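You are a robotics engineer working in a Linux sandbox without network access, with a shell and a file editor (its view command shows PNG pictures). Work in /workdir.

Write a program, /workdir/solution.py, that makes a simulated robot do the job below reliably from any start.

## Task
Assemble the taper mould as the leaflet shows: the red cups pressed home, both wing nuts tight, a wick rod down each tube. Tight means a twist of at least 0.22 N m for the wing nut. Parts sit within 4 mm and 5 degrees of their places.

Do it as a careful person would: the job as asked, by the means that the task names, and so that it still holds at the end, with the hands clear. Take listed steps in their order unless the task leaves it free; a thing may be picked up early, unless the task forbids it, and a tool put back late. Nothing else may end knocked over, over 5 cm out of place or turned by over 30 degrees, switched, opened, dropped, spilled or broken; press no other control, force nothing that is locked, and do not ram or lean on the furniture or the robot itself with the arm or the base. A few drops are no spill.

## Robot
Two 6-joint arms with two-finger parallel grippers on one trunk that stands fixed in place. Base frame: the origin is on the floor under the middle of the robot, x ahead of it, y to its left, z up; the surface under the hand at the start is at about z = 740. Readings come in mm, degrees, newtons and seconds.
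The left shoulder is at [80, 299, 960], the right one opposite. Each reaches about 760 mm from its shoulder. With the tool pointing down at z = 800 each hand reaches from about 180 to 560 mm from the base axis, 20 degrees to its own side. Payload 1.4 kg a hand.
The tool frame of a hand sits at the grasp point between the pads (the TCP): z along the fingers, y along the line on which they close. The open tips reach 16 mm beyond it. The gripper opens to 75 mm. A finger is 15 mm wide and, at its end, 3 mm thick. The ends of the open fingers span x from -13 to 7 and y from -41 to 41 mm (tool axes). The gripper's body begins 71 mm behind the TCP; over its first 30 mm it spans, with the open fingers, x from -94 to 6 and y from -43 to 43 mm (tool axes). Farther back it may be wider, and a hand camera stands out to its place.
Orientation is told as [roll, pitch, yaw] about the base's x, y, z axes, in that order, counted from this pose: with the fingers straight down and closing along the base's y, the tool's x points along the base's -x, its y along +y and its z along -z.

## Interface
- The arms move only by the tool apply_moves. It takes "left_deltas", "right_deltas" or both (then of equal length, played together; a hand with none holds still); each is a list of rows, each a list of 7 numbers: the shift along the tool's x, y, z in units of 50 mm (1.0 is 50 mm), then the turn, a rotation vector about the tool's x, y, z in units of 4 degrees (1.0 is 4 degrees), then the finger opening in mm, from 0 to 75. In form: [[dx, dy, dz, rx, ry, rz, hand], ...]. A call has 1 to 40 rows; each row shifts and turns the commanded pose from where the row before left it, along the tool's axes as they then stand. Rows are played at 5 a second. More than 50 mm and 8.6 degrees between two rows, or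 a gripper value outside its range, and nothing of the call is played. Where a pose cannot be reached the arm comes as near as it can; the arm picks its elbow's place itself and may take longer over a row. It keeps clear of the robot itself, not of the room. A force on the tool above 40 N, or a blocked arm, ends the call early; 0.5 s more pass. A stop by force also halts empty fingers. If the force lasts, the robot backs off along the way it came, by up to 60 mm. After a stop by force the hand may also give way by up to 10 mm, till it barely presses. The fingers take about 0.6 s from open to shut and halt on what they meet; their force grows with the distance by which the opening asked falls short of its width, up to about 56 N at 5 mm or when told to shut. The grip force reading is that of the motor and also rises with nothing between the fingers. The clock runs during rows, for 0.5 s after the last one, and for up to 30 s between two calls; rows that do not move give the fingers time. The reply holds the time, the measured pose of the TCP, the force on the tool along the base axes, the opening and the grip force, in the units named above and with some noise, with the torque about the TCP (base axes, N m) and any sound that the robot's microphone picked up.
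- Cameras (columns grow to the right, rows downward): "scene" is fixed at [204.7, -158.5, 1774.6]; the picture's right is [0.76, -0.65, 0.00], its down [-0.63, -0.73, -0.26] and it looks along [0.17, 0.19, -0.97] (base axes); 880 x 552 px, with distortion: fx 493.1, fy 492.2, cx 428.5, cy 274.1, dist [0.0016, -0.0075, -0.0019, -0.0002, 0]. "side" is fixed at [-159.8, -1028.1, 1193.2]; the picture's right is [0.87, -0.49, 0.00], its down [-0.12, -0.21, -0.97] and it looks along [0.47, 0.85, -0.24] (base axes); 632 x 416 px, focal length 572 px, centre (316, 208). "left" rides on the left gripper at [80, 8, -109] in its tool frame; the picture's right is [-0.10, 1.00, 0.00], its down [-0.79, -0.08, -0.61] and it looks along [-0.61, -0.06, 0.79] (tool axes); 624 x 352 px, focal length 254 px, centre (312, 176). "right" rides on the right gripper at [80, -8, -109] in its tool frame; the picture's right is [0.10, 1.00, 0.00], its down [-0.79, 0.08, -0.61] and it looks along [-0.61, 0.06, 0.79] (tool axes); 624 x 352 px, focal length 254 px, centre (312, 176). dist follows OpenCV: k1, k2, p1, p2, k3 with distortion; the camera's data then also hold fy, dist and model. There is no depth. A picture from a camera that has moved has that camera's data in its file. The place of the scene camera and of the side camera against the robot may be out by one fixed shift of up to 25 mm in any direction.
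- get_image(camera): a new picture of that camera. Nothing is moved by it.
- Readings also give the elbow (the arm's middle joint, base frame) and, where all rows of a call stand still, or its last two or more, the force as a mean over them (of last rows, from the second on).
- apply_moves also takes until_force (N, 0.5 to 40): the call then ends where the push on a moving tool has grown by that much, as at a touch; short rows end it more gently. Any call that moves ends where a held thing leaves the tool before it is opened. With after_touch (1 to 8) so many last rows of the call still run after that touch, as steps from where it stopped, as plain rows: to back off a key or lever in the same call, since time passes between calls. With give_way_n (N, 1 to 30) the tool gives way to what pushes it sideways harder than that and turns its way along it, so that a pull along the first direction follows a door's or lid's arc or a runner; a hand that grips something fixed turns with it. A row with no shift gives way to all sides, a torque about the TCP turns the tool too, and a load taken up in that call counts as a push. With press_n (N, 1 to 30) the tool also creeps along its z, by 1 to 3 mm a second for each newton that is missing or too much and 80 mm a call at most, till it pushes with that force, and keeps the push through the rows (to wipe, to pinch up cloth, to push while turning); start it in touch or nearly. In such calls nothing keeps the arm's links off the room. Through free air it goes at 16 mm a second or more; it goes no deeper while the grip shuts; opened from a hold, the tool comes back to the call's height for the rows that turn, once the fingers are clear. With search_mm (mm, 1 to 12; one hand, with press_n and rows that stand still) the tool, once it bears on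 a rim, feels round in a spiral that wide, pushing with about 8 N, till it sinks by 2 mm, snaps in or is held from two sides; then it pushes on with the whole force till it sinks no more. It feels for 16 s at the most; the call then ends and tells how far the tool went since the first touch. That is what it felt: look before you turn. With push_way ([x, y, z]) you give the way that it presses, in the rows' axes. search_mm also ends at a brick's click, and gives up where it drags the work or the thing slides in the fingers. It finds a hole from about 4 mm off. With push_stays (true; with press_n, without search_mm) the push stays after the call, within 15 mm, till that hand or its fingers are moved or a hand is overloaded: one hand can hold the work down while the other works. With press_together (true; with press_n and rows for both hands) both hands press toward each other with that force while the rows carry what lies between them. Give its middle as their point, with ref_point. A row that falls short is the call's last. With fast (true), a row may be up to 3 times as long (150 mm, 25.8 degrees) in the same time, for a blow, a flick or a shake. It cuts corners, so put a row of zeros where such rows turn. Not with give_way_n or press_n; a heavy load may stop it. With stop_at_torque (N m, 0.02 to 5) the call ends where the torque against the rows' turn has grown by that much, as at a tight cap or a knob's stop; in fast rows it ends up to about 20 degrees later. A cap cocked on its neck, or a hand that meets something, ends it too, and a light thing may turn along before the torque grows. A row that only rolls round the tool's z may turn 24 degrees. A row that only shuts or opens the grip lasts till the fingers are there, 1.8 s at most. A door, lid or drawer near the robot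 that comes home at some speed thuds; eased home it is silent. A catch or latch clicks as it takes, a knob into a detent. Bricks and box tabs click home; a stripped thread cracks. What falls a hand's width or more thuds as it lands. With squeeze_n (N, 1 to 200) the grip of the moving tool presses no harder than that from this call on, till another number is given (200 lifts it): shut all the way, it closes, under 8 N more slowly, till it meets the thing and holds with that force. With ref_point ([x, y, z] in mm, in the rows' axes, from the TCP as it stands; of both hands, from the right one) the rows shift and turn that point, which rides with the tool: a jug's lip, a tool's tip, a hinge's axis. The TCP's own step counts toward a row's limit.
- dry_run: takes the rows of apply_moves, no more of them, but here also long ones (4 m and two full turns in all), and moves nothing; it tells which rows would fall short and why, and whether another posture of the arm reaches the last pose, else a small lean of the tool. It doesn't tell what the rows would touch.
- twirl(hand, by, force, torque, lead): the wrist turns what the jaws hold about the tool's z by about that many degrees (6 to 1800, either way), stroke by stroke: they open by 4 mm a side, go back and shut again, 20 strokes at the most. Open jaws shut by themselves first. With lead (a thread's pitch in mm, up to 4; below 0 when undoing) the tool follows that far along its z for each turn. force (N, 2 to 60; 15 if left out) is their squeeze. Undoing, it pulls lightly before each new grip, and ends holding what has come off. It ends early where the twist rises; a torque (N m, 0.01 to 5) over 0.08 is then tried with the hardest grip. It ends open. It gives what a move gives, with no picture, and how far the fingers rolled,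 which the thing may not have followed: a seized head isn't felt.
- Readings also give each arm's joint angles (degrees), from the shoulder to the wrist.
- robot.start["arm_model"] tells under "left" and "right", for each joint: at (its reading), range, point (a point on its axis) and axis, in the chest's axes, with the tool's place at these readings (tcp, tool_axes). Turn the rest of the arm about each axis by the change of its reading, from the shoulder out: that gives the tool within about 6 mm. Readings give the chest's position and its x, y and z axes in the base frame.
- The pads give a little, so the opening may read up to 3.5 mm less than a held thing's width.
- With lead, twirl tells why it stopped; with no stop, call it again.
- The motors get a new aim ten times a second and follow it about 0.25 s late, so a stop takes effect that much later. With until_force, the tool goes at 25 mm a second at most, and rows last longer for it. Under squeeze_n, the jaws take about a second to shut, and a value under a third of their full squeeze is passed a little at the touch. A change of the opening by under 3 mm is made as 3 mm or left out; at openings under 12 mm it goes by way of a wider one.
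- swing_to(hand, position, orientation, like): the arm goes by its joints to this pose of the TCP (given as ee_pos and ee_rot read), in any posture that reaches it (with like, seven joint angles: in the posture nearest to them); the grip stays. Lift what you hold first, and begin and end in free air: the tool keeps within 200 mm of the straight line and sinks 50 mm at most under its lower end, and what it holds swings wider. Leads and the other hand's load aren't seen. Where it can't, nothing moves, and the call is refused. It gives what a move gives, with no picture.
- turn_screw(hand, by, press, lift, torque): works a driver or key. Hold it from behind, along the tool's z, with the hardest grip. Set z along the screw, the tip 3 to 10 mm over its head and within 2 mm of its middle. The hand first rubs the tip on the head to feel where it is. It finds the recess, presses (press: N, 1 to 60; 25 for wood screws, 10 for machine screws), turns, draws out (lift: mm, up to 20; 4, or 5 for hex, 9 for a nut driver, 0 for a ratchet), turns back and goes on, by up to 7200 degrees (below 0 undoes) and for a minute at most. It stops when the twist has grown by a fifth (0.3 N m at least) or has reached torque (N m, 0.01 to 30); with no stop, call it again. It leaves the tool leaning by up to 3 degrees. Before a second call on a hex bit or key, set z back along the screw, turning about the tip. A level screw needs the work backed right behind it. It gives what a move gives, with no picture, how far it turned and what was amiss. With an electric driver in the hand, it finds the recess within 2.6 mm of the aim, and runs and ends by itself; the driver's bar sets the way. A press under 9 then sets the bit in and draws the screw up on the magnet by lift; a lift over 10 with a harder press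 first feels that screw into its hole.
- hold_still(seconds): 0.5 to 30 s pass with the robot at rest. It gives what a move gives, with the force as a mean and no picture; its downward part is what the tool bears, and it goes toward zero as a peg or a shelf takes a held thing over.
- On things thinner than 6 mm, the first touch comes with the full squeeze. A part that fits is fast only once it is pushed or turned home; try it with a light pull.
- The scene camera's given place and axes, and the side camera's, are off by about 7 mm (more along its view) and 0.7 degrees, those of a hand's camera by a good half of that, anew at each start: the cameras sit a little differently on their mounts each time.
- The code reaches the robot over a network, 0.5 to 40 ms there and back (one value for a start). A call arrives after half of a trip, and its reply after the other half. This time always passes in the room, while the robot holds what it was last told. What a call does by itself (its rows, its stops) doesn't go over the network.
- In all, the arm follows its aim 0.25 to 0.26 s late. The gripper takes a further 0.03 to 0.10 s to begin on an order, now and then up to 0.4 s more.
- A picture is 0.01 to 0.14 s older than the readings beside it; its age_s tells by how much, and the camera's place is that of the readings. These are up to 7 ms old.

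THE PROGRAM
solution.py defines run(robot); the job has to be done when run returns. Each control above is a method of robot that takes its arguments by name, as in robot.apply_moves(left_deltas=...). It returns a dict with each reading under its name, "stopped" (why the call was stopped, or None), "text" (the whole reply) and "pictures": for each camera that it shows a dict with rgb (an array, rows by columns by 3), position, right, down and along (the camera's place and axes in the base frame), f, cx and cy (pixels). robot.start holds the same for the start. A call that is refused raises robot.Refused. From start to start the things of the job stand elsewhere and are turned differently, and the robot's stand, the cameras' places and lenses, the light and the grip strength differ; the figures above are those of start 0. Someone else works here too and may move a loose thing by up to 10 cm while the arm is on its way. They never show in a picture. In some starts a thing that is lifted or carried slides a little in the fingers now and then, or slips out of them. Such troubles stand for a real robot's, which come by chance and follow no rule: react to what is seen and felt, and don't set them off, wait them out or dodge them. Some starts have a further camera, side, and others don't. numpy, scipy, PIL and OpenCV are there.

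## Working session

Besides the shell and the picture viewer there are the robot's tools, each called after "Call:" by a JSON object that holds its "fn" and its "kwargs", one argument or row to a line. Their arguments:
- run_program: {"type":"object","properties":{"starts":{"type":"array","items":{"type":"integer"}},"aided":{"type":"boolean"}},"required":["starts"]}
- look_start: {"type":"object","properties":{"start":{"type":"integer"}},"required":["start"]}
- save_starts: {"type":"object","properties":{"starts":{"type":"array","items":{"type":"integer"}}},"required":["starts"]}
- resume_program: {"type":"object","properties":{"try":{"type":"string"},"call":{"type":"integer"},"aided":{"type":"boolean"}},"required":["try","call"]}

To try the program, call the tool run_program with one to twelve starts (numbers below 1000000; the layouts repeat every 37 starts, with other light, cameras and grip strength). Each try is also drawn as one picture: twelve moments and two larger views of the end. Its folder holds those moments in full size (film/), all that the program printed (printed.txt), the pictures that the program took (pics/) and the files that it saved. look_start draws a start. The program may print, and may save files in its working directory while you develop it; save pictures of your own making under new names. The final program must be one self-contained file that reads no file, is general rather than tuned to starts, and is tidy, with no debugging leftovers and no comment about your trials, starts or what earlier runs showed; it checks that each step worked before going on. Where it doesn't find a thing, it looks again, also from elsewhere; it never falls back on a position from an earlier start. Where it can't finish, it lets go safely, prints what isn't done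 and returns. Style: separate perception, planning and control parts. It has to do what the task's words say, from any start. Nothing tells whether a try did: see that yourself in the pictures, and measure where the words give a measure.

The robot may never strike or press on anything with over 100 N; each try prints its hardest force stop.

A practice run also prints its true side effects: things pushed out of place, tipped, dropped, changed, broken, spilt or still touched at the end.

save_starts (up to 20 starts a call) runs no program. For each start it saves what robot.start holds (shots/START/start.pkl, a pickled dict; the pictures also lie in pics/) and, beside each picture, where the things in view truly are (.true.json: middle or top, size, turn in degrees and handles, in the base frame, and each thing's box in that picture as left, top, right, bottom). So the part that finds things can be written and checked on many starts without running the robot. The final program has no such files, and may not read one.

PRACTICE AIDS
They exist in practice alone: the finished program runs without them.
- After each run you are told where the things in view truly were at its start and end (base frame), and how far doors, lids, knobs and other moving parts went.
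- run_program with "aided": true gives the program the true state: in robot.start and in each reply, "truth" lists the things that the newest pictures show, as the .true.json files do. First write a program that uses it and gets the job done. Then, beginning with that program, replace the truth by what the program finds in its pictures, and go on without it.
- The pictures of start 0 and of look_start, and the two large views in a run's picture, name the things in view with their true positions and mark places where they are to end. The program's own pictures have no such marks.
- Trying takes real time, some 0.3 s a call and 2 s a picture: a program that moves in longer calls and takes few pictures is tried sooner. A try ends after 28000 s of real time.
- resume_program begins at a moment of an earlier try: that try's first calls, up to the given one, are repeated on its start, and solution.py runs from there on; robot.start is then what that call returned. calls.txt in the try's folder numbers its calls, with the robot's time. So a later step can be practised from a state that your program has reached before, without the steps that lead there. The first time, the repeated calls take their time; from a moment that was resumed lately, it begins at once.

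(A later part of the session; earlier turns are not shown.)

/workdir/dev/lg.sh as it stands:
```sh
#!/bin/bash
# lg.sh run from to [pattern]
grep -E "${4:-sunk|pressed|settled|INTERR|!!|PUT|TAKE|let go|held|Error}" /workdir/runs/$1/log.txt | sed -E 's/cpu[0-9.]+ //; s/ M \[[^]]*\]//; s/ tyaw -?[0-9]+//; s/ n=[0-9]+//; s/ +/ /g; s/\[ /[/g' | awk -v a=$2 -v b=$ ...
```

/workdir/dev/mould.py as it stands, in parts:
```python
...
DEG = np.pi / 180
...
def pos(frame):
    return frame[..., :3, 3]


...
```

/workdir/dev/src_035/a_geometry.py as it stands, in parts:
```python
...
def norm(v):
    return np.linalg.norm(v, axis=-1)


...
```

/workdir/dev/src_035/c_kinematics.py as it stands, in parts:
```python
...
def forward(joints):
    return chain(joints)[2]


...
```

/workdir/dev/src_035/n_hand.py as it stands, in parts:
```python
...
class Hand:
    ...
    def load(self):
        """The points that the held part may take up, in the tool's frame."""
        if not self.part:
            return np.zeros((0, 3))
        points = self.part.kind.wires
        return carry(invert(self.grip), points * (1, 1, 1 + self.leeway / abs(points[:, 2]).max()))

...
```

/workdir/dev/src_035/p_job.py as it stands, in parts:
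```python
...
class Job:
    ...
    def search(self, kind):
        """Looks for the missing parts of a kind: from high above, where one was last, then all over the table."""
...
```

```bash
cd /workdir/dev; cat src/i_plans.py
```

```text
# ======================================================================================================
# Planning: grips and moves
# ======================================================================================================

ENTRY = {CUP: 15.0, TUBE: 18.0, PLATE: 31.0, NUT: 16.0, ROD: 103.0}  # from where a part is lowered into its place
FINGER_ROOM, RELEASE_ROOM = 8.0, 5.0  # between each open finger and the part
ROOMS = ((FINGER_ROOM, 0.0), (FINGER_ROOM / 2, LAST_RESORT))  # for taking a part, with their costs
REGRIP_COST = 8.0
ROD_FALL = 6.0  # how far a rod may drop into its tube when it is let go
# For turning, a nut is held by its hub, with the tool tipped so that the wrist stays over the stud.
HUB_GRIP = pose(about(EY, -15 * DEG) @ FINGERS_DOWN, 1.5 * EZ) @ pose(position=(-1, 0, -13.5))
SWEEP, WING_ROOM = 95 * DEG, 52.0


@dataclass
class Grips:
    """Ways to hold a part: the tool's poses in the part's frame, and how poor each is."""

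    tools: np.ndarray
    costs: np.ndarray

    def __getitem__(self, chosen):
        return Grips(self.tools[chosen], self.costs[chosen])


def make_grips(*families):
    """Each family: the turns about the part's z, x and y, the points taken and the pads' points, with costs."""
    tools, costs = [], []
    for spin, skew, tilt_range, points, pads in families:
        tilts = np.arange(*tilt_range, 7.5) * DEG
        turned = about(EZ, spin * DEG) @ about(EX, skew * DEG) @ about(EY, tilts) @ FINGERS_DOWN
        for *point, point_cost in points:
            for x, z, pad_cost in pads:
                tools.append(pose(turned, point) @ pose(position=(-x, 0, -z)))
                costs += [point_cost + pad_cost + abs(skew) / 10] * len(turned)
    return Grips(np.concatenate(tools), np.array(costs))


ALL_ROUND = (-180, 180)
TIP_PADS = [(-1, 10, 0), (-0.5, 12, 0.6), (-7, 7.5, 0.3), (-6, 10, 1.0), (2.5, 12.5, 1.2)]
EDGE_PADS = [(4.3, 14.2, 2.5), (1, 13.8, 2), (-3.8, 12.4, 2)]  # for a flag that lies flat
PLATE_POINTS = [(x, 0, 0, (x / 75) ** 2) for x in range(-120, 121, 30)]
# With one finger in a hole, a hand that has to lean far over still gets a good hold of the plate, by the web beside it.
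PLATE_WEB = 14.0
WEB_POINTS = [(x, side * (22 - PLATE_WEB / 2), 0, 1 + (x / 50) ** 2) for x in SOCKETS for side in (1, -1)]
GRIPS = {
    CUP: make_grips((0, 0, ALL_ROUND, [(0, 0, 5, 0), (0, 0, 9, 0.3)], [(-1, 10, 0.2), (-3, 6, 0), (-1, 12.5, 1.5)])),
    TUBE: make_grips((0, 0, ALL_ROUND, [(0, 0, 25, 0), (0, 0, 8, 0.5)], [(-1, 9, 0.6), (-3, 3, 0), (-1, 12, 1.8)])),
    PLATE: make_grips(*[(0, skew, (-30, 31), PLATE_POINTS, [(-2, 7, 0.3), (-4, 1, 0)]) for skew in (0, 14, -14)],
                      (0, 0, (-30, 31), PLATE_POINTS, [(-1, 12, 1), (0, 13.3, 2)]),
                      *[(0, skew, (-30, 8), WEB_POINTS, [(-1.5, 8, 0), (-0.5, 10.5, 1)]) for skew in (26, -26)],
                      *[(0, skew, (-30, 8), WEB_POINTS, [(-1, 10.5, 2), (0, 12.5, 4)]) for skew in (0, 14, -14)]),
    NUT: make_grips((0, 0, ALL_ROUND, [(0, 0, 0.5, 0)], TIP_PADS[:2]),
                    (90, 0, ALL_ROUND, [(0, 0, 8.1, 1)], [(-2, 7, 0)])),
    ROD: make_grips((0, 0, ALL_ROUND, [(0, 0, 3, 0)], [(-1, 9, 0)]),
                    (90, 0, ALL_ROUND, [(0, 0, 0, 1)], TIP_PADS[:3] + EDGE_PADS)),
}


def tool_attitudes(yaw, skew, tilt):
    """The tool's orientations for angles in degrees: its heading, then how it leans along its y and its x."""
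    return about(EZ, yaw * DEG) @ about(EX, skew * DEG) @ about(EY, tilt * DEG) @ FINGERS_DOWN


def pinches(part, any_way):
    """Grips across a squat part or a rod's flag as it lies: along its x, or from any side."""
    yaw, skew, tilt = (grid(range(0, 360, 15), (0, -12, 12, -24, 24), range(-48, 49, 12)) if any_way
                       else grid((0, 180), [0], range(-48, 49, 4)))
    rotations = tool_attitudes(yaw + yaw_of(part.frame) / DEG + 90, skew, tilt)
    points, closing = carry(part.frame, part.kind.body), rotations[..., 1]
    spans = closing @ points.T
    ends = np.stack([np.exp((sign * spans - (sign * spans).max(1, keepdims=True)) / 0.7) for sign in (1, -1)], 1)
    contacts = ends @ points / ends.sum(-1, keepdims=True)
    opposed = angle_between(contacts[:, 0] - contacts[:, 1], closing) < 28 * DEG
    contacts = np.where(opposed[:, None, None], contacts, points.mean(0) if part.kind is ROD else part.middle)
    lowest = np.take_along_axis(contacts, contacts[..., 2:].argmin(1)[:, None], 1)[:, 0]
    lowest += closing * ((spans.max(1) + spans.min(1)) / 2 - (lowest * closing).sum(1))[:, None]
    sideways = np.arange(-10, 11, 2.0)[:, None, None] * unit(np.cross(closing, EZ))
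    tools = shifted(pose(rotations, lowest) @ pose(position=(2, 0, -7)), sideways)
    clearances = tip_clearance(tools, np.ptp(spans, axis=1) + 2 * FINGER_ROOM)
    tools = shifted(tools, np.maximum(1 - clearances, 0)[..., None] * EZ)
    edges = faces(FINGER_PAD[:, ::2])
    margins = -(carry(invert(tools), contacts)[..., ::2] @ edges[:, :2].T + edges[:, 2]).max(-1).max(-1)
    best = (np.minimum(margins, 4) - 0.01 * norm(sideways)).argmax(0), np.arange(len(yaw))
    costs = 3.0 * ~opposed + abs(np.sin(yaw * DEG)) + np.maximum(2.5 - margins[best], 0) ** 2 / 2
    off_wire = (abs(closing @ axis_of(part.frame)) < 0.8) | (part.kind is not ROD)
    return Grips(invert(part.frame) @ tools[best], costs)[(margins[best] > -0.5) & off_wire]


def tip_clearance(tools, openings):
    """How high the fingertips stay over the ground as they open this wide."""
    sides = (np.asarray(openings)[..., None] / 2 + 3) * np.array([-1, -0.5, 0.5, 1])
    points = (carry(tools, FINGER_PAD)[..., None, :, :] + sides[..., None, None] * tools[..., None, None, :3, 1])
    return (points[..., 2] - ground(points)).min((-1, -2))


def widths(kind, tools):
    """How wide a part is between the fingers, for poses of the tool in its frame."""
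    by_web = (kind is PLATE) & (abs(carry(tools, 10 * EZ)[..., 1]) > 9)
    return np.where(by_web, PLATE_WEB, np.ptp(tools[..., :3, 1] @ kind.body.T, axis=-1))


def displaced(grip, meant, actual):
    """The grip that results from another tool pose than was meant; the fingers centre the part and square it."""
    return grip @ nudged(np.eye(4), difference(invert(meant) @ actual, np.eye(4)) * (1, 0, 1, 0, 1, 0))


@dataclass
class Taking:
    """A plan to take a part, with the cost of all that follows from it."""

    cost: float = np.inf
    side: str = None
    part: Part = None
    tool: np.ndarray = None
    grip: np.ndarray = None  # the tool's pose in the part's frame once the fingers have shut
    room: float = FINGER_ROOM

    @property
    def opening(self):
        return widths(self.part.kind, invert(self.part.frame) @ self.tool) + 2 * self.room


@dataclass
class Putting:
    """A plan to put a held part into a place, or down somewhere; for good, or for a new grip."""

    cost: float = np.inf
    goal: np.ndarray = None
    place: int = None
    for_good: bool = False


@dataclass
class Turning:
    """A plan to turn a nut. The hand rolls round an axis that leans toward its shoulder as far as it has to."""

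    cost: float = np.inf
    side: str = None
    azimuth: float = 0.0
    lean: float = 0.0

    @property
    def attitude(self):
        return about(EZ, self.azimuth) @ about(EY, -self.lean)

    def tools(self, centre, rolls):
        return pose(self.attitude @ about(EZ, rolls), centre) @ HUB_GRIP

    def roll(self, tool):
        return yaw_of(self.attitude.T @ rot(tool @ invert(HUB_GRIP)))

    def first_roll(self, nut):
        """The roll farthest back at which the wings lie between the fingers."""
        return SWEEP - (SWEEP + self.azimuth - yaw_of(nut.frame)) % np.pi


def spins(kind, free=False):
    """The turns about a part's z that make no difference."""
    return pose(about(EZ, np.arange(0, 360, 15 if kind.round or free else 180) * DEG))


def lift_height(part):
    """How far a part has to be lifted straight up before it can be carried off."""
    if stands(part, ROD):
        return ENTRY[ROD] if abs(part.frame[1, 3]) < BASE[:, 1].max() else RACK[:, 2].max() - MAT_TOP + 7
    return 30.0


def cheapest(plans):
    return min(plans, key=lambda plan: plan.cost)


class Planner:
    """Chooses the arm, the grip and the way of each move."""

    def __init__(self, workspace, models):
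        self.workspace, self.models = workspace, models
        self.used_rests = []  # those of the part that is being worked on; none is used twice

    def obstacles(self, but=None):
        """All but one part. Once the guide plate is on, it and the tubes are as firm as a floor."""
        parts = [part for part in self.workspace.parts if part is not but]
        firm = [part for part in parts if part.place is not None and part.kind in (PLATE, TUBE)
                and self.workspace.mounted(PLATE)]
        room = [self.workspace.platform + np.sign(PLATFORM - PLATFORM.mean(0)) * 12] + (self.workspace.leaflet or [])
        return Obstacles([piece for part in parts if part not in firm for piece in part.pieces] + FIXTURES + room,
                         FLOORS + [part.pieces[0] for part in firm])

    def rate(self, side, tools, openings, rise, obstacles, costs, keep=3, target=None):
        """For a table of tool poses, the cheapest of each column that can be reached from straight above.

        The hand has to be clear of the obstacles whether open or shut, and of the target while it is open.
        Gives the costs and the rows.
        """
        model, shape = self.models[side], tools.shape[:2]
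        costs = np.where(slant(tools) < 62 * DEG, costs + np.zeros(shape), np.inf)
        live = np.isfinite(costs)
        ends = np.stack(model.solve(shifted(tools[live], np.array([0, rise])[:, None, None] * EZ), 1)[:2])
        costs[live] += strain(ends[:, 0]) + strain(ends[:, 1]) / 2 + ends[0, 0, :, 5] ** 2 / 5
        openings = openings + np.zeros(shape)
        checked = ~np.isfinite(costs) | (openings > WIDE_OPEN)
        costs[checked] = np.inf
        for _ in range(4):
            rank = np.argsort(np.argsort(np.where(checked, np.inf, costs), 0), 0)
            due = ~checked & (rank < keep) & (costs < np.where(checked, costs, np.inf).min(0) - 0.2)
            if due.any():
                way = shifted(tools[due], np.array([0, 0.4, 1])[:, None, None] * rise * EZ)
                joints = inverse(invert(model.shoulder()) @ way)[0]
                wide = arm_balls(model, joints, openings[due])
                shut = arm_balls(model, joints[:2], np.maximum(openings[due] - 2.3 * FINGER_ROOM, 0))
                gaps = obstacles.gaps(np.r_[wide, shut], at_work=True).min(0)
                costs[due] += crowding(gaps if target is None else np.minimum(gaps, target.gaps(wide).min(0)))
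                checked |= due
        costs[~checked] = np.inf
        return costs.min(0), costs.argmin(0)

    def takings(self, side, part, grips, obstacles):
        """The cost of taking a part with each grip, and the tool's poses for it.

        Either end of a lying tube may become its top. The fingers may come askew to the flag of a standing rod;
        they turn it as they shut.
        """
        kind, frame = part.kind, part.frame
        if kind.round and part.tilt > 3 * DEG:
            frame = pose(about(EZ, np.arctan2(frame[1, 2], frame[0, 2])) @ about(EY, part.tilt), pos(frame))
        turns = spins(kind, free=stands(part, ROD)) if grips is GRIPS[kind] else (invert(frame) @ part.frame)[None]
        if kind is TUBE and not stands(part, TUBE):
            turns = np.r_[turns, turns @ pose(about(EX, np.pi))]
        tools = (frame @ turns)[:, None] @ grips.tools
        skew = np.arcsin(abs(tools[..., 2, 1]).clip(0, 1))
        costs = np.where(skew < 40 * DEG, (skew / (25 * DEG)) ** 2 + (slant(tools) / (45 * DEG)) ** 2, np.inf)
        if stands(part, ROD):
            askew = abs(turns[:, 1, :1]) * np.where(abs(grips.tools[:, 1, 1]) > 0.5, 1, 10)
            costs += np.where(askew < 0.8, 2 * askew ** 2, np.inf)
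        sizes, best = widths(kind, turns[:, None] @ grips.tools), (np.full(len(grips.costs), np.inf), 0)
        target = None if kind is PLATE else Obstacles(part.pieces, [])
        for room, penalty in ROOMS:
            if best[0].min() > LAST_RESORT:
                rated = self.rate(side, tools, sizes + 2 * room, lift_height(part), obstacles,
                                  costs + grips.costs + penalty, target=target)
                best = np.minimum(best[0], rated[0]), np.where(rated[0] < best[0], rated[1], best[1])
        return best[0], tools[best[1], np.arange(len(grips.costs))]

    def fittings(self, side, kind, place, grips, obstacles):
        """The cost of putting a part into its place with each grip, and the part's poses for it."""
        goals = PLACES[kind][place] @ spins(kind, free=kind is NUT)
        tools = goals[:, None] @ grips.tools
        costs = (slant(tools) / (25 * DEG if kind in (CUP, NUT) else 35 * DEG)) ** 2
        costs += (norm(pos(grips.tools)[:, :2]) / 28) ** 2 * (kind is PLATE)
        costs[slant(tools) > (33 if kind is NUT else 53) * DEG] = np.inf
        openings = widths(kind, grips.tools) + 2 * RELEASE_ROOM
        tools = shifted(tools, ROD_FALL * (kind is ROD) * EZ)
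        costs, rows = self.rate(side, tools, openings, max(ENTRY[kind], 25), obstacles, costs)
        return costs, goals[rows]

    def spots(self, part):
        """Free places on the mat to put a part down at: some that both arms reach, and some handy for each."""
        x, y = grid(np.arange(-120, 141, 15.0), np.arange(-270, 281, 15.0))
        places = np.c_[x, y]
        boxes = bounds(self.workspace.pieces(part) + FIXTURES + [BASE] + RESTS)[..., :2]
        room = norm(np.maximum(boxes[:, 0] - places[:, None], places[:, None] - boxes[:, 1]).clip(0)).min(1)
        room = room - min(part.kind.radius, 25)
        costs = np.where(room > 8, 4 * np.maximum(1 - room / 45, 0) ** 2, np.inf)
        reaches = np.array([norm(places - pos(model.shoulder())[:2]) for model in self.models.values()])
        chosen = []
        for awkwardness in [reaches.max(0), abs(reaches[0] - 400), abs(reaches[1] - 400)] * 3:
            best = np.argmin(costs + awkwardness / 50)
            if np.isfinite(costs[best]):
                chosen.append(np.r_[places[best], MAT_TOP])
                costs[norm(places - places[best]) < 40] = np.inf
        return chosen

    def has_room(self, part, frames):
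        balls = np.pad(carry(frames, part.kind.wires), ((0, 0), (0, 0), (0, 1)))
        return Obstacles(self.workspace.pieces(part) + FIXTURES, []).gaps(balls) > 8

    def rests(self, part):
        """Groups of poses in which a part could wait for a new grip, the most useful first."""
        def free(frames):
            used = np.array(self.used_rests + [part.frame])[:, None]
            again = (norm(pos(frames) - pos(used)) < 20) & (angle_between(axis_of(frames), axis_of(used)) < 25 * DEG)
            return frames[self.has_room(part, frames) & ~again.any(0)]

        kind = part.kind
        if kind is ROD:
            yield [PLACES[ROD][place] for place in self.workspace.free_places(ROD)]
        spots = self.spots(part)
        for rotation in [swing(up, EZ) for up in kind.rests[:2]] * bool(spots):
            yaws = np.arange(12) * 150 if rotation[2, 2] < 0.99 else [0] if kind.round else (0, 90, 45, 135)
            frames = np.array([pose(about(EZ, yaw * DEG) @ rotation, spot) for spot in spots for yaw in yaws])
            frames = lowered(kind, shifted(frames, -rot(frames) @ kind.middle))
            yield free(frames[(ground(carry(frames, kind.wires)) == MAT_TOP).all(1)])

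    def settings(self, side, kind, rest, grips, obstacles):
        """The cost of putting a part down with each grip so that it comes to a rest, and its poses for it.

        A squat part may be let go tipped, and the plate on a long edge; they right themselves. A rod may wait in a
        tube turned in any way.
        """
        in_tube = stands(Part(kind, rest), ROD)
        turns = spins(kind, free=in_tube)
        frames, tips = (rest @ turns)[:, None], np.array([0, 10, 19, 26, 32, 37])[:, None, None] * DEG
        if kind in (TUBE, ROD) or (kind is CUP and axis_of(rest)[2] < 0.9):
            tips = tips[:1]
        tools = frames @ grips.tools
        tippings = unit(np.cross(axis_of(tools), -EZ)) * np.minimum(tips, slant(tools))[..., None]
        rotations = turn(tippings @ np.outer(rest[:3, 0], rest[:3, 0]) if kind is PLATE else tippings) @ rot(frames)
        positions = carry(rest, kind.middle) - rotations @ kind.middle
        positions[..., 2] = carry(rest, kind.vertices)[:, 2].min() - (rotations[..., 2, :] @ kind.vertices.T).min(-1)
        goals = pose(rotations, positions).reshape(-1, len(grips.costs), 4, 4)
        tools = goals @ grips.tools
        costs = np.repeat((tips[:, 0] / (17 * DEG)) ** 2, len(turns), 0) + (slant(tools) / (45 * DEG)) ** 2
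        openings = widths(kind, grips.tools) + 2 * RELEASE_ROOM
        falls = np.maximum(1 - tip_clearance(tools, openings), 0)
        goals = shifted(goals, falls[..., None] * EZ)
        tools = shifted(goals @ grips.tools, ROD_FALL * in_tube * EZ)
        costs = np.where((abs(tools[..., 2, 1]) < 0.6) & (falls < 8), costs + (falls / 2.5) ** 2, np.inf)
        costs, rows = self.rate(side, tools, openings, lift_height(Part(kind, rest)), obstacles, costs, keep=5)
        return costs, goals[rows, np.arange(len(rows))]

    def finishes(self, side, kind, grips, obstacles):
        """For each grip, the best way straight into a free place.

        Rods fill the tube farthest from the rack first. A tube that has drawn a cup out goes back to that socket.
        """
        parked = [place for place, part in self.workspace.mounted(kind).items()
                  if part.slack and (kind is ROD or part.doubts)]
        free = sorted(self.workspace.free_places(kind) + parked * (self.workspace.held is None))
        urgent = [place for place, cup in self.workspace.mounted(CUP).items() if cup.slack and place in free]
        options = [(*self.fittings(side, kind, place, grips, obstacles), place)
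                   for place in (free[-1:] if kind is ROD else urgent or free)]
        return [cheapest(Putting(costs[i], goals[i], place, True) for costs, goals, place in options)
                for i in range(len(grips.costs))]

    def prospect(self, part, obstacles, finish_costs):
        """The cost of going on with a part that waits somewhere, by the better arm."""
        pinched = part.kind is NUT and part.tilt > 30 * DEG
        grips = pinches(part, False) if pinched else GRIPS[part.kind]
        awry = slant(grips.tools) / DEG
        righting = np.where(awry < (86 if pinched else 76), 4 + (np.maximum(awry - 55, 0) / 12) ** 2, 2 * REGRIP_COST)
        righting += LAST_RESORT * (part.kind is ROD)
        return min((self.takings(side, part, grips, obstacles)[0]
                    + np.minimum(np.inf if pinched else finish_costs[side], REGRIP_COST + righting)).min()
                   for side in self.models)

    def detours(self, side, part, grips, obstacles, finish_costs):
        """For each grip, the best way to put a part down so that either arm can go on from there."""
        kind, best = part.kind, [Putting()] * len(grips.costs)
        for rests in self.rests(part):
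            found = 0
            for rest in rests:
                costs, goals = self.settings(side, kind, rest, grips, obstacles)
                if np.isfinite(costs).any():
                    waiting = Part(kind, rest)
                    prospect = min(self.prospect(waiting, obstacles, finish_costs), 2 * LAST_RESORT)
                    place = next((i for i, frame in enumerate(PLACES[kind]) if frame is rest), None)
                    best = [cheapest([old, Putting(REGRIP_COST + cost + prospect, goal, place)])
                            for old, cost, goal in zip(best, costs, goals)]
                    found += prospect < REGRIP_COST + (4 if axis_of(rest)[2] > 0.9 else 8)
                    if found > 2:
                        return best
            if found:
                break
        return best

    def finish_costs(self, kind, obstacles):
        """For each side and grip, the cost of getting a held part into its place; a rod may wait in a tube first."""
        costs, waits = {}, [PLACES[ROD][place] for place in self.workspace.free_places(ROD) if kind is ROD]
        for side in self.models:
            direct = [putting.cost for putting in self.finishes(side, kind, GRIPS[kind], obstacles)]
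            later = [REGRIP_COST + 2 + self.settings(side, kind, wait, GRIPS[kind], obstacles)[0] for wait in waits]
            costs[side] = np.min([direct] + later, 0)
        return costs

    def plan_taking(self, parts, sides=SIDES):
        """The best way to take one of these parts of a kind: for its place if that can be, else for a detour."""
        kind, obstacles = parts[0].kind, {part: self.obstacles(but=part) for part in parts}
        finish_costs, best = self.finish_costs(kind, obstacles[parts[0]]), Taking()
        for any_way in (False, True)[:1 if kind in (TUBE, PLATE) or stands(parts[0], ROD) else 2]:
            options = []
            for part in parts:
                grips = pinches(part, any_way) if any_way or (kind is NUT and part.tilt > 30 * DEG) else GRIPS[kind]
                options += [(side, part, grips, *self.takings(side, part, grips, obstacles[part]))
                            for side in sides if len(grips.costs)]
            for side, part, grips, costs, tools in options:
                if grips is GRIPS[kind]:
                    totals = costs + finish_costs[side]
                    i = totals.argmin()
                    best = cheapest([best, Taking(totals[i], side, part, tools[i], grips.tools[i])])
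            for side, part, grips, costs, tools in sorted(options, key=lambda option: option[3].min()):
                if best.cost > REGRIP_COST + costs.min() + 4:
                    chosen = np.argsort(costs)[:min(70, np.isfinite(costs).sum())]
                    detours = self.detours(side, part, grips[chosen], obstacles[part], finish_costs)
                    best = cheapest([best] + [Taking(costs[i] + detour.cost, side, part, tools[i], grips.tools[i])
                                              for i, detour in zip(chosen, detours)])
            if best.cost < LAST_RESORT:
                break
        return best

    def revised(self, plan):
        """A plan to take a part, made to fit what the latest picture shows of it."""
        part, before = plan.part, plan.part.frame
        if part not in self.workspace.parts:
            raise Interrupted("the part isn't where it was")
        self.workspace.sharpen(part)
        change, ideal = difference(part.frame, before), part.frame @ invert(before) @ plan.tool
        tools = np.stack([ideal, pose(rot(plan.tool), pos(ideal))])[int(stands(part, ROD)):]
        rooms, penalties = np.array(ROOMS).T[..., None]
        costs, rows = self.rate(plan.side, np.stack([tools, tools]), plan.opening + 2 * (rooms - plan.room),
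                                lift_height(part), self.obstacles(but=part), penalties)
        slight = norm(change[:3]) < 2.5 and norm(change[3:]) < 8 * DEG
        worse = costs.min() > LAST_RESORT * (1 + plan.cost // LAST_RESORT)
        if norm(change[:3]) > 15 or norm(change[3:]) > 15 * DEG or (worse and not slight):
            raise Interrupted("the part lies otherwise than it seemed")
        chosen = 0 if costs[0] < costs[-1] + 0.5 else -1
        plan.tool, plan.room = tools[chosen], rooms[rows[chosen], 0]
        plan.grip = displaced(plan.grip, ideal, plan.tool)
        return plan

    def plan_turning(self, nut):
        obstacles, centre, plans = self.obstacles(but=nut), pos(PLACES[NUT][nut.place]) - 3 * EZ, []
        for side, model in self.models.items():
            x, y, _ = centre - pos(model.shoulder())
            for lean in np.arange(0, 17, 2) * DEG:
                plan = Turning(0.0, side, np.arctan2(y, x), lean)
                tools = plan.tools(centre, np.linspace(-SWEEP, SWEEP, 13))
                plan.cost = self.rate(side, tools[None], WING_ROOM, 15, obstacles, (lean / (8 * DEG)) ** 2)[0].max()
                plans.append(plan)
        return cheapest(plans)

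    def viewpoint(self, point, poorness, screens, distances):
        """The side and the joints for a close look at a point; poorness rates the directions to the camera."""
        *angles, distance = grid(range(0, 360, 15), (-25, 0, 25), range(-45, 46, 15), distances)
        rotations, obstacles, best = tool_attitudes(*angles), self.obstacles(), (2 * LAST_RESORT, None, None)
        for side in SIDES:
            seat = self.models[side].seat()
            tools = pose(rotations, point) @ pose(position=-carry(seat, distance[:, None] * (0, -0.1, 1)))
            eyes = pos(tools @ seat)
            costs = poorness(unit(eyes - point)) + 20 * screened(point, eyes, screens) + distance / 50
            costs += np.where(pos(tools)[:, 2] > point[2] + 30, (slant(tools) / (45 * DEG)) ** 2, np.inf)
            cost, row = self.rate(side, tools[:, None], WIDE_OPEN, 10, obstacles, costs[:, None], keep=20)
            best = min(best, (cost[0], side, self.models[side].solve(tools[row[0]])[0]), key=lambda entry: entry[0])
        return best[1:]

    def plan_pressing(self, part):
        """The most upright way to grip a part that sits in its place."""
        plans, grips = [], GRIPS[part.kind]
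        for side in self.models:
            costs, tools = self.takings(side, part, grips, self.obstacles(but=part))
            costs += (slant(tools) / (15 * DEG)) ** 2
            plans.append(Taking(costs.min(), side, part, tools[costs.argmin()], grips.tools[costs.argmin()]))
        return cheapest(plans)

    def plan_putting(self, side, part, grip, handicap=0.0):
        """The best way on with a part that is held with this pose of the tool in its frame.

        The handicap counts against putting it straight into its place.
        """
        grips, obstacles = Grips(grip[None], np.zeros(1)), self.obstacles(but=part)
        plans = self.finishes(side, part.kind, grips, obstacles)
        plans[0].cost += handicap
        if plans[0].cost > REGRIP_COST + 4:
            plans += self.detours(side, part, grips, obstacles, self.finish_costs(part.kind, obstacles))
        return cheapest(plans)

    def plan_riddance(self, side, part, grip):
        """The last resort for a held part: to be let go over a free spot, so that it falls and topples least."""
        kind, spots = part.kind, np.array(self.spots(part))
        rotations = tool_attitudes(*grid(range(0, 360, 15), (-25, 0, 25), range(-45, 46, 15)))[:, None] @ rot(grip).T
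        goals = lowered(kind, pose(rotations, spots - rotations @ kind.middle).reshape(-1, 4, 4))
        opening = widths(kind, grip) + 2 * RELEASE_ROOM
        goals = shifted(goals, np.maximum(3 - tip_clearance(goals @ grip, opening), 0)[:, None] * EZ)
        costs = ((carry(goals, kind.middle)[:, 2] - MAT_TOP) / 4 + unrest(kind, goals) / (30 * DEG)
                 + (slant(goals @ grip) / (45 * DEG)) ** 2 + LAST_RESORT * ~self.has_room(part, goals))
        cost, row = self.rate(side, (goals @ grip)[:, None], opening, 30, self.obstacles(but=part), costs[:, None], 60)
        return Putting(cost[0], goals[row[0] if np.isfinite(cost[0]) else costs.argmin()])
```

```bash
cd /workdir/dev; W=175 ./lg.sh 035_start157 700 737 'INTERR|!!|PUT|TAKE|let go|confirm|LOSE|took|RIDD|revised|inspected'; echo; W=175 ./lg.sh 035_start157 495 520 'INTERR|!!|PUT|TAKE|let go|confirm|LOSE|took|RIDD|revised|inspected|settled|sunk'
```

```text
 700 1662 LOSE rod [131.6 -453. 762.7] tilt 68
 700 1662 inspected [0. 78. 872.5]
 700 1662 confirm wick rod yaw 3 ev 1.00 0.76 0.80 rod [0. 78. 827.7] tilt 0 err [0. 1. -0.3] ttilt 0
 701 1670 TAKE right rod [-26.3 -321.3 810. ] tilt 0 err [-2.3 -1.3 -0. ] ttilt 1 cost 2.0 slant 30 open 22
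 703 1674 revised rod [-26.3 -321.4 810. ] tilt 0 err [-2.3 -1.4 -0. ] ttilt 1
 705 1677 revised rod [-26.3 -321.4 810. ] tilt 0 err [-2.3 -1.4 -0. ] ttilt 1
 710 1689 took tcp [-24. -318.1 868.6] sl 28 F [-1.6 0.4 0.3] w 5.6 g 21
 711 1689 LOSE rod [77.5 -361.5 782.5] tilt 112
 712 1692 PUT 0w cost 10.0 [0. -78. 874.] slant 28
 731 1732 let go rod [2.1 -79.1 828.2] tilt 1 err [1.1 -0.1 0.2] ttilt 0 tcp [-1.3 -81.8 886.3] sl 29 F [-0.5 0.7 1. ] w 15.5 g 0
 733 1734 confirm wick rod yaw 17 ev 1.00 0.80 0.65 rod [-4.8 -82.4 833.7] tilt 0 err [-5.8 -3.4 5.7] ttilt 0
 735 1738 LOSE rod [-24.3 -313.7 800. ] tilt 80
 735 1738 inspected [-4.8 -82.4 878.5]
 735 1738 confirm wick rod yaw 18 ev 1.00 0.90 0.69 rod [-4.8 -82.3 833.8] tilt 0 err [-5.8 -3.3 5.8] ttilt 0
 735 1738 TAKE right rod [-4.8 -82.3 833.8] tilt 0 err [-5.8 -3.3 5.8] ttilt 0 cost 1.6 slant 30 open 22
 737 1743 confirm wick rod yaw 15 ev 1.00 0.75 0.68 rod [0. -78. 827.7] tilt 0 err [-1. 1. -0.3] ttilt 0
 737 1743 revised rod [0. -78. 827.7] tilt 0 err [-1. 1. -0.3] ttilt 0

 496 1138 settled [1.2 0.4 0.9] tcp [-115.6 -6. 780.5] sl 17 F [-0.8 1.8 0.5] w 53.5 g 0
 497 1141 sunk [2.4 -2.3 3.7] tcp [-114.4 -8.6 770.2] sl 18 F [-0.6 -0.5 2.8] w 53.5 g 0
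 498 1143 took tcp [-114.4 -9.1 770.5] sl 18 F [1.5 -1.4 2.3] w 35.6 g 22
 500 1145 !! stopped in row 5 (left hand): the held thing left the tool; the commanded pose is now the measured one
 500 1145 INTERR Trying again: stopped in row 5 (left hand): the held thing left the tool; the commanded pose is now the measured one.
 501 1146 LOSE nut [-120. -2.1 781.4] tilt 98 err [-3. 3.9 21.4] ttilt 95
 505 1154 TAKE right nut [-116.5 -6.4 760.3] tilt 97 err [0.5 -0.4 0.3] ttilt 95 cost 15.4 slant 16 open 53
 507 1160 revised nut [-117.3 -4.8 760.4] tilt 92 err [-0.3 1.2 0.4] ttilt 95
 509 1163 revised nut [-117.2 -4.7 761.2] tilt 92 err [-0.2 1.3 1.2] ttilt 95
 510 1166 INTERR Trying again: something is in the hand's way.
 512 1170 TAKE right nut [-117.2 -4.7 761.2] tilt 92 err [-0.2 1.3 1.2] ttilt 95 cost 15.2 slant 16 open 53
 514 1172 revised nut [-117.3 -5.1 761.4] tilt 97 err [-0.3 0.9 1.4] ttilt 95
 516 1175 revised nut [-117.5 -4.6 762.9] tilt 92 err [-0.5 1.4 2.9] ttilt 95
 519 1182 settled [-1.3 -1. -2.1] tcp [-116.2 -11.4 778.6] sl 19 F [0.3 -0.5 0.2] w 53.8 g 0
 520 1185 sunk [0.1 -1. -0.6] tcp [-114.8 -11.4 770.1] sl 19 F [0.3 -0.2 -0.1] w 53.8 g 0
```

```bash
cd /workdir/dev; cat > t86.py <<'EOF'
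from harness import *
import glob
rows=[]
for run in sorted(glob.glob('/workdir/runs/03[0-5]_start*')):
    if not os.path.exists(run+'/rec.pkl'): continue
    try: R=pickle.load(open(run+'/rec.pkl','rb'))
    except Exception: continue
    sw=[int(l.split()[0]) for l in open(run+'/calls.txt') if 'swing_to' in l]
    for side in 'lr':
        Q=[r for r in R if r[2][0]==side]
        n=0; prev=0; dist=0; last=None; pb=None
        for r in Q:
            # anchor on this side: a swing_to directly before this call
            if any(prev<s<r[0] and r[0]-s<=2 for s in sw): n=0; dist=0
            n+=1
            if last is not None: dist+=norm(pos(forward(r[4]))-pos(forward(last)))
            last=r[4]; prev=r[0]
            if pb is not None and (pb!=r[5]).any(): rows.append((n,dist,*(r[5]/DEG)))
            pb=r[5]
A=np.array(rows); print(len(A))
np.set_printoptions(precision=2)
for lo,hi in [(0,20),(20,50),(50,100),(100,200),(200,300),(300,500),(500,2000)]:
    m=(A[:,0]>=lo)&(A[:,0]<hi)
    if m.any(): print(lo,hi,m.sum(),'mean',A[m,2:].mean(0),'rms',np.sqrt((A[m,2:]**2).mean(0)),'sat %.3f'%(abs(A[m,2:]).max(1)>1.15).mean())
for lo,hi in [(0,1000),(1000,2000),(2000,4000),(4000,8000),(8000,16000),(16000,1e9)]:
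    m=(A[:,1]>=lo)&(A[:,1]<hi)
    if m.any(): print(lo,hi,m.sum(),'rms',np.sqrt((A[m,2:]**2).mean(0)),'sat %.3f'%(abs(A[m,2:]).max(1)>1.15).mean())
EOF
OMP_NUM_THREADS=1 python3 t86.py; grep -c swing_to /workdir/runs/035_start149/calls.txt; grep -B1 -A1 swing_to /workdir/runs/035_start149/calls.txt | head -12
```

```text
6329
0 20 764 mean [ 0.    0.13 -0.24  0.08  0.    0.03] rms [0.   0.34 0.41 0.25 0.11 0.16] sat 0.047
20 50 1381 mean [ 0.    0.05 -0.25  0.05 -0.    0.03] rms [0.   0.29 0.44 0.27 0.13 0.16] sat 0.035
50 100 1584 mean [ 0.    0.02 -0.24  0.02  0.01  0.02] rms [0.   0.31 0.43 0.28 0.14 0.16] sat 0.049
100 200 1829 mean [ 0.    0.01 -0.25  0.01  0.02  0.01] rms [0.   0.27 0.38 0.27 0.17 0.15] sat 0.031
200 300 533 mean [ 0.   -0.08 -0.13 -0.09  0.02 -0.01] rms [0.   0.37 0.32 0.31 0.21 0.24] sat 0.032
300 500 238 mean [ 0.   -0.1  -0.18 -0.13  0.06  0.01] rms [0.   0.24 0.34 0.24 0.12 0.08] sat 0.004
0 1000 393 rms [0.   0.37 0.48 0.3  0.12 0.17] sat 0.081
1000 2000 711 rms [0.   0.28 0.4  0.24 0.1  0.15] sat 0.027
2000 4000 1846 rms [0.   0.31 0.46 0.29 0.13 0.17] sat 0.050
4000 8000 2218 rms [0.   0.29 0.36 0.25 0.16 0.15] sat 0.022
8000 16000 1129 rms [0.   0.31 0.37 0.29 0.2  0.17] sat 0.039
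16000 1000000000.0 32 rms [0.   0.2  0.22 0.14 0.07 0.05] sat 0.000
8
1 0.1 s get_image
2 1.4 s swing_to
3 2.1 s swing_to
4 4.9 s apply_moves
--
578 1271.1 s get_image
579 1274.0 s swing_to
580 1278.3 s apply_moves
--
593 1303.8 s apply_moves
594 1305.2 s swing_to
595 1309.3 s apply_moves
```

```bash
cd /workdir/dev; W=185 ./lg.sh 035_start156 530 565 'INTERR|!!|PUT|TAKE|let go|confirm|LOSE|took|RIDD|revised|inspected|settled|sunk|held|stirred'; echo; W=185 ./lg.sh 035_start155 575 615 'INTERR|!!|PUT|TAKE|TURN|let go|confirm|LOSE|took|RIDD|revised|inspected|settled|sunk|stroke'
```

```text
 531 1190 !! stopped in row 7 (left hand): the torque grew by the amount asked; the commanded pose is now the measured one
 540 1199 confirm wing nut yaw 39 ev 0.99 0.56 0.96 nut [0. 132. 863.3] tilt 0 err [0. 0. 0.3] ttilt 0
 542 1208 TAKE right nut [-17.4 -209.4 760.3] tilt 118 err [-0.4 0.6 0.3] ttilt 119 cost 26.9 slant 36 open 39
 544 1212 revised nut [-17.1 -209.4 759.8] tilt 121 err [-0.1 0.6 -0.2] ttilt 119
 546 1214 revised nut [-16.5 -209.7 759.5] tilt 120 err [0.5 0.3 -0.5] ttilt 119
 549 1222 settled [-0.6 0.1 -2.4] tcp [-22.9 -210.6 776.4] sl 36 F [-0.7 0.5 0.5] w 38.5 g 0
 550 1225 sunk [2. 0. 4.1] tcp [-20.5 -210.6 769.8] sl 37 F [-2.1 0.1 2.4] w 38.5 g 0
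 551 1226 took tcp [-20.1 -211. 769.7] sl 37 F [-2.2 -0.5 2.4] w 14.7 g 26
 552 1226 look129 r 89/102 s1 m[-0.3 0. 0. ] hf 21/52 s3 d[0.1 -1. 0.3 0.1 0.6 -0.1] held nut [-16.2 -210.8 759.5] tilt 120 err [-0.2 3.2 -0.5] ttilt 112
 553 1229 !! stopped in row 4 (right hand): the force on the tool passed its limit at 40 N (the readings are from after the stop); the commanded pose is now the measured one
 553 1229 INTERR Trying again: stopped in row 4 (right hand): the force on the tool passed its limit at 40 N (the readings are from after the stop); the commanded pose is now the measur
 555 1232 RIDDANCE cost 3.2 [-121.7 16.9 764.6] slant 30
 558 1237 look130 r 88/112 s0 m[0.1 0.1 0.1] hf 6/49 s1 d[0.3 -0.4 0.4 -0. 0.2 0.1] held nut [-121.3 13.7 790.8] tilt 118 err [-2.3 2.7 1.8] ttilt 92
 559 1240 settled [-0.7 2.5 2.8] tcp [-122.4 15.4 785.6] sl 30 F [1. 0.1 -0.2] w 10.5 g 25
 560 1244 sunk [-0.1 1.5 3.7] tcp [-121.9 14.4 774. ] sl 31 F [-0.4 -1. 1.7] w 10.5 g 25
 561 1244 let go nut [-118.7 15.1 763.5] tilt 118 err [0.3 7.1 3.5] ttilt 95 tcp [-121.7 14.2 774. ] sl 31 F [0.4 0.2 0.5] w 32.5 g 0
 563 1252 TAKE left nut [-118.7 15.2 759.9] tilt 119 err [0.3 7.2 -0.1] ttilt 95 cost 23.6 slant 8 open 54
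 565 1258 INTERR Trying again: the part lies otherwise than it seemed.

 578 1322 stroke False roll -89 yaw 119 nut [0. -132. 867.3] tilt 0 err [0. 0. -0.7] ttilt 0 tcpz 873.4
 582 1341 stroke False roll -89 yaw -60 nut [0. -132. 866.7] tilt 0 err [0. 0. -0.3] ttilt 0 tcpz 872.3
 586 1359 stroke False roll -89 yaw 119 nut [0. -132. 866.] tilt 0 err [0. 0. -1.] ttilt 0 tcpz 872.7
 590 1379 stroke False roll -89 yaw -61 nut [0. -132. 865.4] tilt 0 err [0. 0. -0.6] ttilt 0 tcpz 873.9
 594 1403 stroke False roll -89 yaw 119 nut [0. -132. 864.8] tilt 0 err [0. 0. -0.2] ttilt 0 tcpz 873.8
 598 1422 stroke False roll -89 yaw -61 nut [0. -132. 864.2] tilt 0 err [0. 0. -0.8] ttilt 0 tcpz 873.7
 601 1436 !! stopped in row 3 (right hand): the torque grew by the amount asked; the commanded pose is now the measured one
 602 1436 stroke False roll 88 yaw 26 nut [0. -132. 864.5] tilt 0 err [0. 0. -0.5] ttilt 0 tcpz 871.6
 604 1443 !! stopped in row 1 (right hand): the held thing left the tool; the commanded pose is now the measured one
 606 1446 INTERR Trying again: the fingers missed the nut on its stud.
 608 1449 TURN right lean 8 cost 1.6
 611 1451 confirm wing nut yaw 24 ev 1.00 0.61 0.91 nut [0. -132. 864.1] tilt 0 err [0. 0. -0.9] ttilt 0
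 613 1456 settled [-1.5 -2.7 -6.4] tcp [-5.5 -136.6 883.1] sl 22 F [-1.3 -0.7 -0.6] w 52.2 g 0
 614 1459 sunk [0.5 2.3 2.7] tcp [-3.6 -131.8 875. ] sl 23 F [-0.6 0.2 -0.2] w 52.2 g 0
```

```bash
cd /workdir/runs; grep -h -c "twisted 2.0" 035_*/log.txt | tr '\n' ' '; echo; grep "twisted 2.0.*False" 03[3-5]_*/log.txt | cut -c1-120; grep "twisted 0.5.*False" 03[3-5]_*/log.txt | cut -c1-120; cd ../dev; grep -n "given way" ../runs/035_start149/log.txt | cut -c1-100
```

```text
4 8 4 4 4 4 4 4 4 4 4 4 
035_start149/log.txt: 284  548   twisted 2.0 h 6.6 False [2.  1.5]
035_start149/log.txt: 293  573   twisted 2.0 h 6.8 False [0.2 1.4]
035_start149/log.txt: 367  730   twisted 2.0 h 5.0 False [-0.1  2.8]
035_start149/log.txt: 300  589   twisted 0.5 h 11.6 False [2.9 0.5]
035_start149/log.txt: 306  602   twisted 0.5 h 12.3 False [2.7 1.7]
035_start149/log.txt: 345  681   twisted 0.5 h 9.5 False [-0.9 -0.5]
035_start149/log.txt: 352  696   twisted 0.5 h 17.5 False [2.8 1.3]
035_start149/log.txt: 359  712   twisted 0.5 h 13.7 False [ 0.1 -2.2]
221: 269  516 INTERR Trying again: the tube has given way in the fingers.
```

```bash
cd /workdir/dev; W=200 ./lg.sh 035_start149 250 400 'INTERR|!!|PUT|TAKE|let go|confirm|LOSE|took|RIDD|revised|inspected|twisted|held| at h' | cut -c1-190
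```

```text
 250 479 PUT 0 cost 0.7 [0. -78. 826.] slant 30
 252 484 look70 r 130/165 s1 m[-0.1 0.2 -0.1] hf 13/64 s1 d[0.8 0.1 0.7 -0.1 0.2 0.1] held tube [-2.1 -77.4 878.2] tilt 1 err [0.9 -0.4 -0.8] ttilt 1
 258 495 look71 r 112/140 s1 m[0.1 0.1 0. ] hf 56/114 s1 d[-0.3 -0.4 0.9 0.1 -0.8 -0.1] held tube [-0.2 -77.7 841.2] tilt 0 err [0.8 0.3 -0.8] ttilt 1
 263 504 look72 r 112/137 s0 m[0. 0. -0.] hf 58/114 s1 d[-0.3 -0.3 0.9 0. -0.6 -0. ] held tube [-0.5 -78.7 843.4] tilt 0 err [0.5 0.3 -0.6] ttilt 1
 267 513 twisted 0.5 h 7.3 True [-0.6 0.6]
 268 516 twisted 2.0 h -0.3 True [1. 0.6]
 269 516 look73 r 115/138 s1 m[0. 0.1 -0.2] hf 67/113 s3 d[-0. -0. -0. 0. 0. 0.] held tube [2.5 -76.9 832.9] tilt 1 err [2.5 1.1 6.9] ttilt 0
 269 516 INTERR Trying again: the tube has given way in the fingers.
 271 520 PUT 0 cost 0.8 [0. -78. 826.] slant 29
 273 522 look74 r 135/163 s1 m[0. -0.2 0.2] hf 34/114 s1 d[0.5 0. 0.9 0.2 -1. -0.1] held tube [0.1 -78.5 880.6] tilt 0 err [2.1 0.5 6.6] ttilt 1
 279 533 look75 r 128/155 s6 m[0.1 -0.6 -0.2] hf 30/114 s1 d[0.9 0.1 0.3 -0.1 1. 0. ] held tube [0.6 -77.6 844.6] tilt 0 err [2.6 1.4 6.6] ttilt 1
 282 540 twisted 0.5 h 9.2 True [2.6 0.1]
 283 543 at h 6.6
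 284 548 twisted 2.0 h 6.6 False [2. 1.5]
 286 550 look76 r 121/141 s2 m[0.1 -0.2 -0.3] hf 39/111 s0 d[0.1 -0. 0.2 -0.2 0.9 0.2] held tube [2.3 -77.1 838.3] tilt 0 err [2.3 0.9 7.3] ttilt 1
 290 559 at h 11.6
 291 564 twisted 0.5 h 7.2 True [0.5 1.3]
 292 567 at h 6.8
 293 573 twisted 2.0 h 6.8 False [0.2 1.4]
 295 574 look77 r 124/151 s6 m[0.3 -0.6 -0.2] hf 33/113 s1 d[0.2 -0.2 0.6 -0.8 -0.3 0.4] held tube [2.6 -76.6 842. ] tilt 0 err [1.6 1.4 7. ] ttilt 1
 299 583 at h 14.6
 300 589 twisted 0.5 h 11.6 False [2.9 0.5]
 302 590 look78 r 123/147 s2 m[0.1 -0.1 -0.2] hf 31/112 s1 d[0.1 -0. -0.3 -0.4 1.6 0.1] held tube [1.8 -77. 842.2] tilt 0 err [1.8 1. 7.2] ttilt 1
 305 597 at h 14.2
 306 602 twisted 0.5 h 12.3 False [2.7 1.7]
 308 604 look79 r 123/146 s1 m[-0.1 0.1 -0.1] hf 36/113 s1 d[0.8 -0. -0.4 -0.4 1.5 0.4] held tube [0.7 -77.7 844. ] tilt 0 err [2.7 0.3 7. ] ttilt 1
 308 604 INTERR Trying again: the tube doesn't go in.
 310 607 RIDDANCE cost 7.4 [-120. -30. 775.1] slant 50
 312 614 look80 r 109/121 s3 m[0. -0.1 0. ] hf 44/118 s2 d[-0.5 0.7 0.3 0.4 0.4 -0.3] held tube [-120.9 -29.5 806. ] tilt 74 err [-2.9 6.5 0. ] ttilt 75
 315 621 let go tube [-120.3 -28. 774.2] tilt 75 err [-12.3 -3. 9.2] ttilt 90 tcp [-131.5 -20. 782.9] sl 50 F [0.4 -1.5 1.2] w 33.8 g 0
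 316 622 TAKE right tube [-120.3 -28. 765. ] tilt 90 err [-12.3 -3. -0. ] ttilt 90 cost 3.5 slant 38 open 40
 318 625 revised tube [-120.3 -28. 765. ] tilt 90 err [-12.3 -3. -0. ] ttilt 90
 320 627 revised tube [-120.3 -28. 765. ] tilt 90 err [-12.3 -3. -0. ] ttilt 90
 325 639 took tcp [-135.2 -9.2 769.6] sl 38 F [-1.3 -1.6 0.9] w 22.6 g 37
 326 639 look83 r 32/32 s0 m[-0. 0. -0.] hf 59/116 s2 d[-1.2 -0.3 0.9 0.1 -0.6 -0.4] held tube [-120.6 -28.2 765. ] tilt 90 err [-3.6 4.8 -0. ] ttilt 90
 327 640 PUT 0 cost 2.2 [0. -78. 826.] slant 52
 329 647 look84 r 57/84 s1 m[-0.1 0.2 0.1] hf 32/111 s2 d[-0.6 -0.4 -1.1 -0.4 0.4 0.5] held tube [-5.3 -76.8 875.6] tilt 1 err [-0.3 0.2 5.6] ttilt 2
 335 658 look85 r 76/100 s1 m[0.1 0.3 0. ] hf 39/115 s1 d[0.2 -0.3 0. 0.1 1.3 -0.3] held tube [-1.2 -78.4 841.5] tilt 1 err [-0.2 -0.4 5.5] ttilt 1
 340 667 look86 r 74/102 s4 m[0.3 0. 0.3] hf 39/113 s1 d[0.6 -0.4 0.2 -0. 1.4 -0.1] held tube [-1.1 -79. 842. ] tilt 1 err [-0.1 0. 5. ] ttilt 1
 344 676 at h 14.5
 345 681 twisted 0.5 h 9.5 False [-0.9 -0.5]
 347 683 look87 r 71/95 s2 m[-0. 0.1 -0.3] hf 45/113 s1 d[-0.2 -0.3 0.3 0.1 0.7 -0.1] held tube [-0.9 -77.9 840.7] tilt 0 err [0.1 0.1 5.7] ttilt 0
 351 692 at h 16.6
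 352 696 twisted 0.5 h 17.5 False [2.8 1.3]
 354 698 look88 r 66/90 s1 m[-0. 0. 0.1] hf 34/113 s1 d[0.5 -0.3 -0.7 -0.1 1.4 0. ] held tube [3.3 -76.4 843.6] tilt 1 err [0.3 0.6 5.6] ttilt 1
 358 706 at h 16.6
 359 712 twisted 0.5 h 13.7 False [0.1 -2.2]
 361 713 look89 r 74/100 s0 m[-0. 0.2 -0.1] hf 39/113 s1 d[0.2 -0.3 0.2 -0. 0.9 -0. ] held tube [-1. -78.2 841.6] tilt 0 err [0. -0.2 5.6] ttilt 1
 365 722 twisted 0.5 h 8.0 True [-0.2 2.4]
 366 725 at h 5.3
 367 730 twisted 2.0 h 5.0 False [-0.1 2.8]
 369 732 look90 r 73/102 s2 m[-0.3 0.3 -0.1] hf 38/112 s1 d[0.6 -0.3 0.5 -0.1 1.1 0.2] held tube [-1.1 -77.8 842.5] tilt 0 err [0.9 0.2 5.5] ttilt 1
 369 732 INTERR Trying again: the tube doesn't go in.
 371 735 RIDDANCE cost 5.3 [-105. -195. 770.7] slant 30
 373 743 look91 r 52/52 s1 m[0.1 -0.2 -0.1] hf 36/119 s2 d[-0.5 0.1 1.1 0.3 0.9 -0.6] held tube [-104.2 -194.2 799. ] tilt 81 err [-0.2 5.8 1. ] ttilt 82
 376 750 let go tube [-104.6 -194. 770.6] tilt 82 err [0.4 5. 5.6] ttilt 90 tcp [-104.8 -171.1 778.5] sl 30 F [-1. -0.1 0.7] w 33.6 g 0
 377 751 TAKE right tube [-104.6 -194. 765. ] tilt 90 err [0.4 5. -0. ] ttilt 90 cost 3.5 slant 38 open 40
 379 753 LOSE tube [-104.6 -194. 765. ] tilt 90 err [0.4 5. -0. ] ttilt 90
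 379 753 INTERR Trying again: the part isn't where it was.
 381 757 TAKE right tube [-99.6 -198.7 764.9] tilt 90 err [5.4 0.3 -0.1] ttilt 90 cost 3.5 slant 37 open 40
 383 759 revised tube [-99.6 -198.8 764.9] tilt 90 err [5.4 0.2 -0.1] ttilt 90
 385 762 revised tube [-104.9 -198.5 763.9] tilt 90 err [0.1 0.5 -1.1] ttilt 90
 390 776 took tcp [-103.2 -171.7 770.1] sl 37 F [1.1 0.9 2. ] w 22.8 g 34
 391 776 look95 r 37/41 s5 m[-0.1 -0.6 -0.1] hf 73/120 s0 d[-0.4 0.2 0. -0.2 -0.2 0.2] held tube [-103.3 -198.8 763.9] tilt 90 err [0.7 0.2 -1.1] ttilt 90
 392 778 PUT 0 cost 2.3 [0. -78. 826.] slant 53
 394 784 look96 r 40/64 s0 m[0. 0. 0.] hf 43/116 s2 d[0.8 0. -0.6 -0.5 1.6 0.6] held tube [-2.3 -76.2 879.6] tilt 1 err [0.7 -0.2 -1.4] ttilt 1
 399 793 look97 r 67/89 s1 m[-0.3 -0.4 0.2] hf 53/118 s1 d[-0.5 0. 0.3 -0.2 0.2 0.5] held tube [0.1 -77.7 844.5] tilt 0 err [1.1 0.3 -0.5] ttilt 0
```

```bash
cd /workdir/dev; cat > t87.py <<'EOF'
import glob,re,sys,collections
for run in sorted(glob.glob('/workdir/runs/'+sys.argv[1]+'_start*')):
    try: L=open(run+'/log.txt').read().split('\n')
    except Exception: continue
    kind=None; m=collections.Counter(); s=collections.Counter(); slips=0; t=0; rid=0
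    for l in L:
        g=re.search(r'TAKE \w+ (\w+)',l)
        if g: kind=g.group(1)
        if 'INTERR' in l: m[kind]+=1
        if 'checkpoint' in l: s[kind]+=1
        if 'left the tool' in l and '!!' in l: slips+=1
        if 'RIDDANCE' in l: rid+=1
        if len(l.split())>1 and l.split()[1].isdigit(): t=l.split()[1]
    print(run.split('/')[-1],t,'s',' '.join(f'{k}:{s[k]}/{m[k]}' for k in s if k),'slips',slips,'rid',rid,'DONE' if any(l.endswith(' DONE') and 'NOT' not in l for l in L) else '--')
EOF
python3 t87.py '03[3-5]'
```

```text
033_start128 693 s  slips 0 rid 0 --
034_start123 1385 s  slips 0 rid 0 DONE
034_start124 1294 s  slips 0 rid 0 DONE
034_start128 1502 s  slips 1 rid 0 --
034_start129 1503 s  slips 0 rid 0 --
034_start134 1232 s  slips 0 rid 0 --
034_start135 1276 s  slips 1 rid 0 DONE
034_start139 1501 s  slips 0 rid 0 --
034_start140 1500 s  slips 0 rid 0 --
034_start141 1265 s  slips 0 rid 0 --
034_start142 1501 s  slips 0 rid 0 --
034_start143 1501 s  slips 0 rid 0 --
034_start147 1417 s  slips 0 rid 0 DONE
035_start148 1612 s cup:13/0 tube:8/0 plate:2/0 nut:12/0 rod:8/0 slips 0 rid 0 DONE
035_start149 2466 s cup:8/0 tube:17/4 plate:4/0 nut:24/9 rod:32/10 slips 4 rid 4 DONE
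035_start150 1637 s cup:9/1 tube:10/0 plate:2/0 nut:16/3 rod:10/1 slips 3 rid 0 DONE
035_start151 2062 s cup:11/1 tube:12/0 plate:4/0 nut:17/3 rod:12/0 slips 0 rid 1 DONE
035_start152 1800 s cup:15/4 tube:9/0 plate:4/0 nut:17/1 rod:9/0 slips 0 rid 1 DONE
035_start153 1587 s cup:8/0 tube:10/0 plate:2/0 nut:15/1 rod:8/0 slips 0 rid 0 DONE
035_start154 1818 s cup:10/0 tube:10/0 plate:4/0 nut:14/2 rod:13/0 slips 5 rid 0 DONE
035_start155 1991 s cup:10/0 tube:10/0 plate:4/0 nut:21/6 rod:16/0 slips 3 rid 1 DONE
035_start156 1891 s cup:16/0 tube:9/0 plate:4/0 nut:19/6 rod:10/0 slips 1 rid 2 DONE
035_start157 2350 s cup:11/0 tube:10/0 plate:4/0 nut:17/3 rod:26/4 slips 1 rid 1 DONE
035_start158 1685 s cup:8/0 tube:8/0 plate:2/0 nut:22/2 rod:8/0 slips 1 rid 2 DONE
035_start159 1628 s cup:8/0 tube:10/0 plate:3/0 nut:19/5 rod:8/0 slips 0 rid 0 DONE
```

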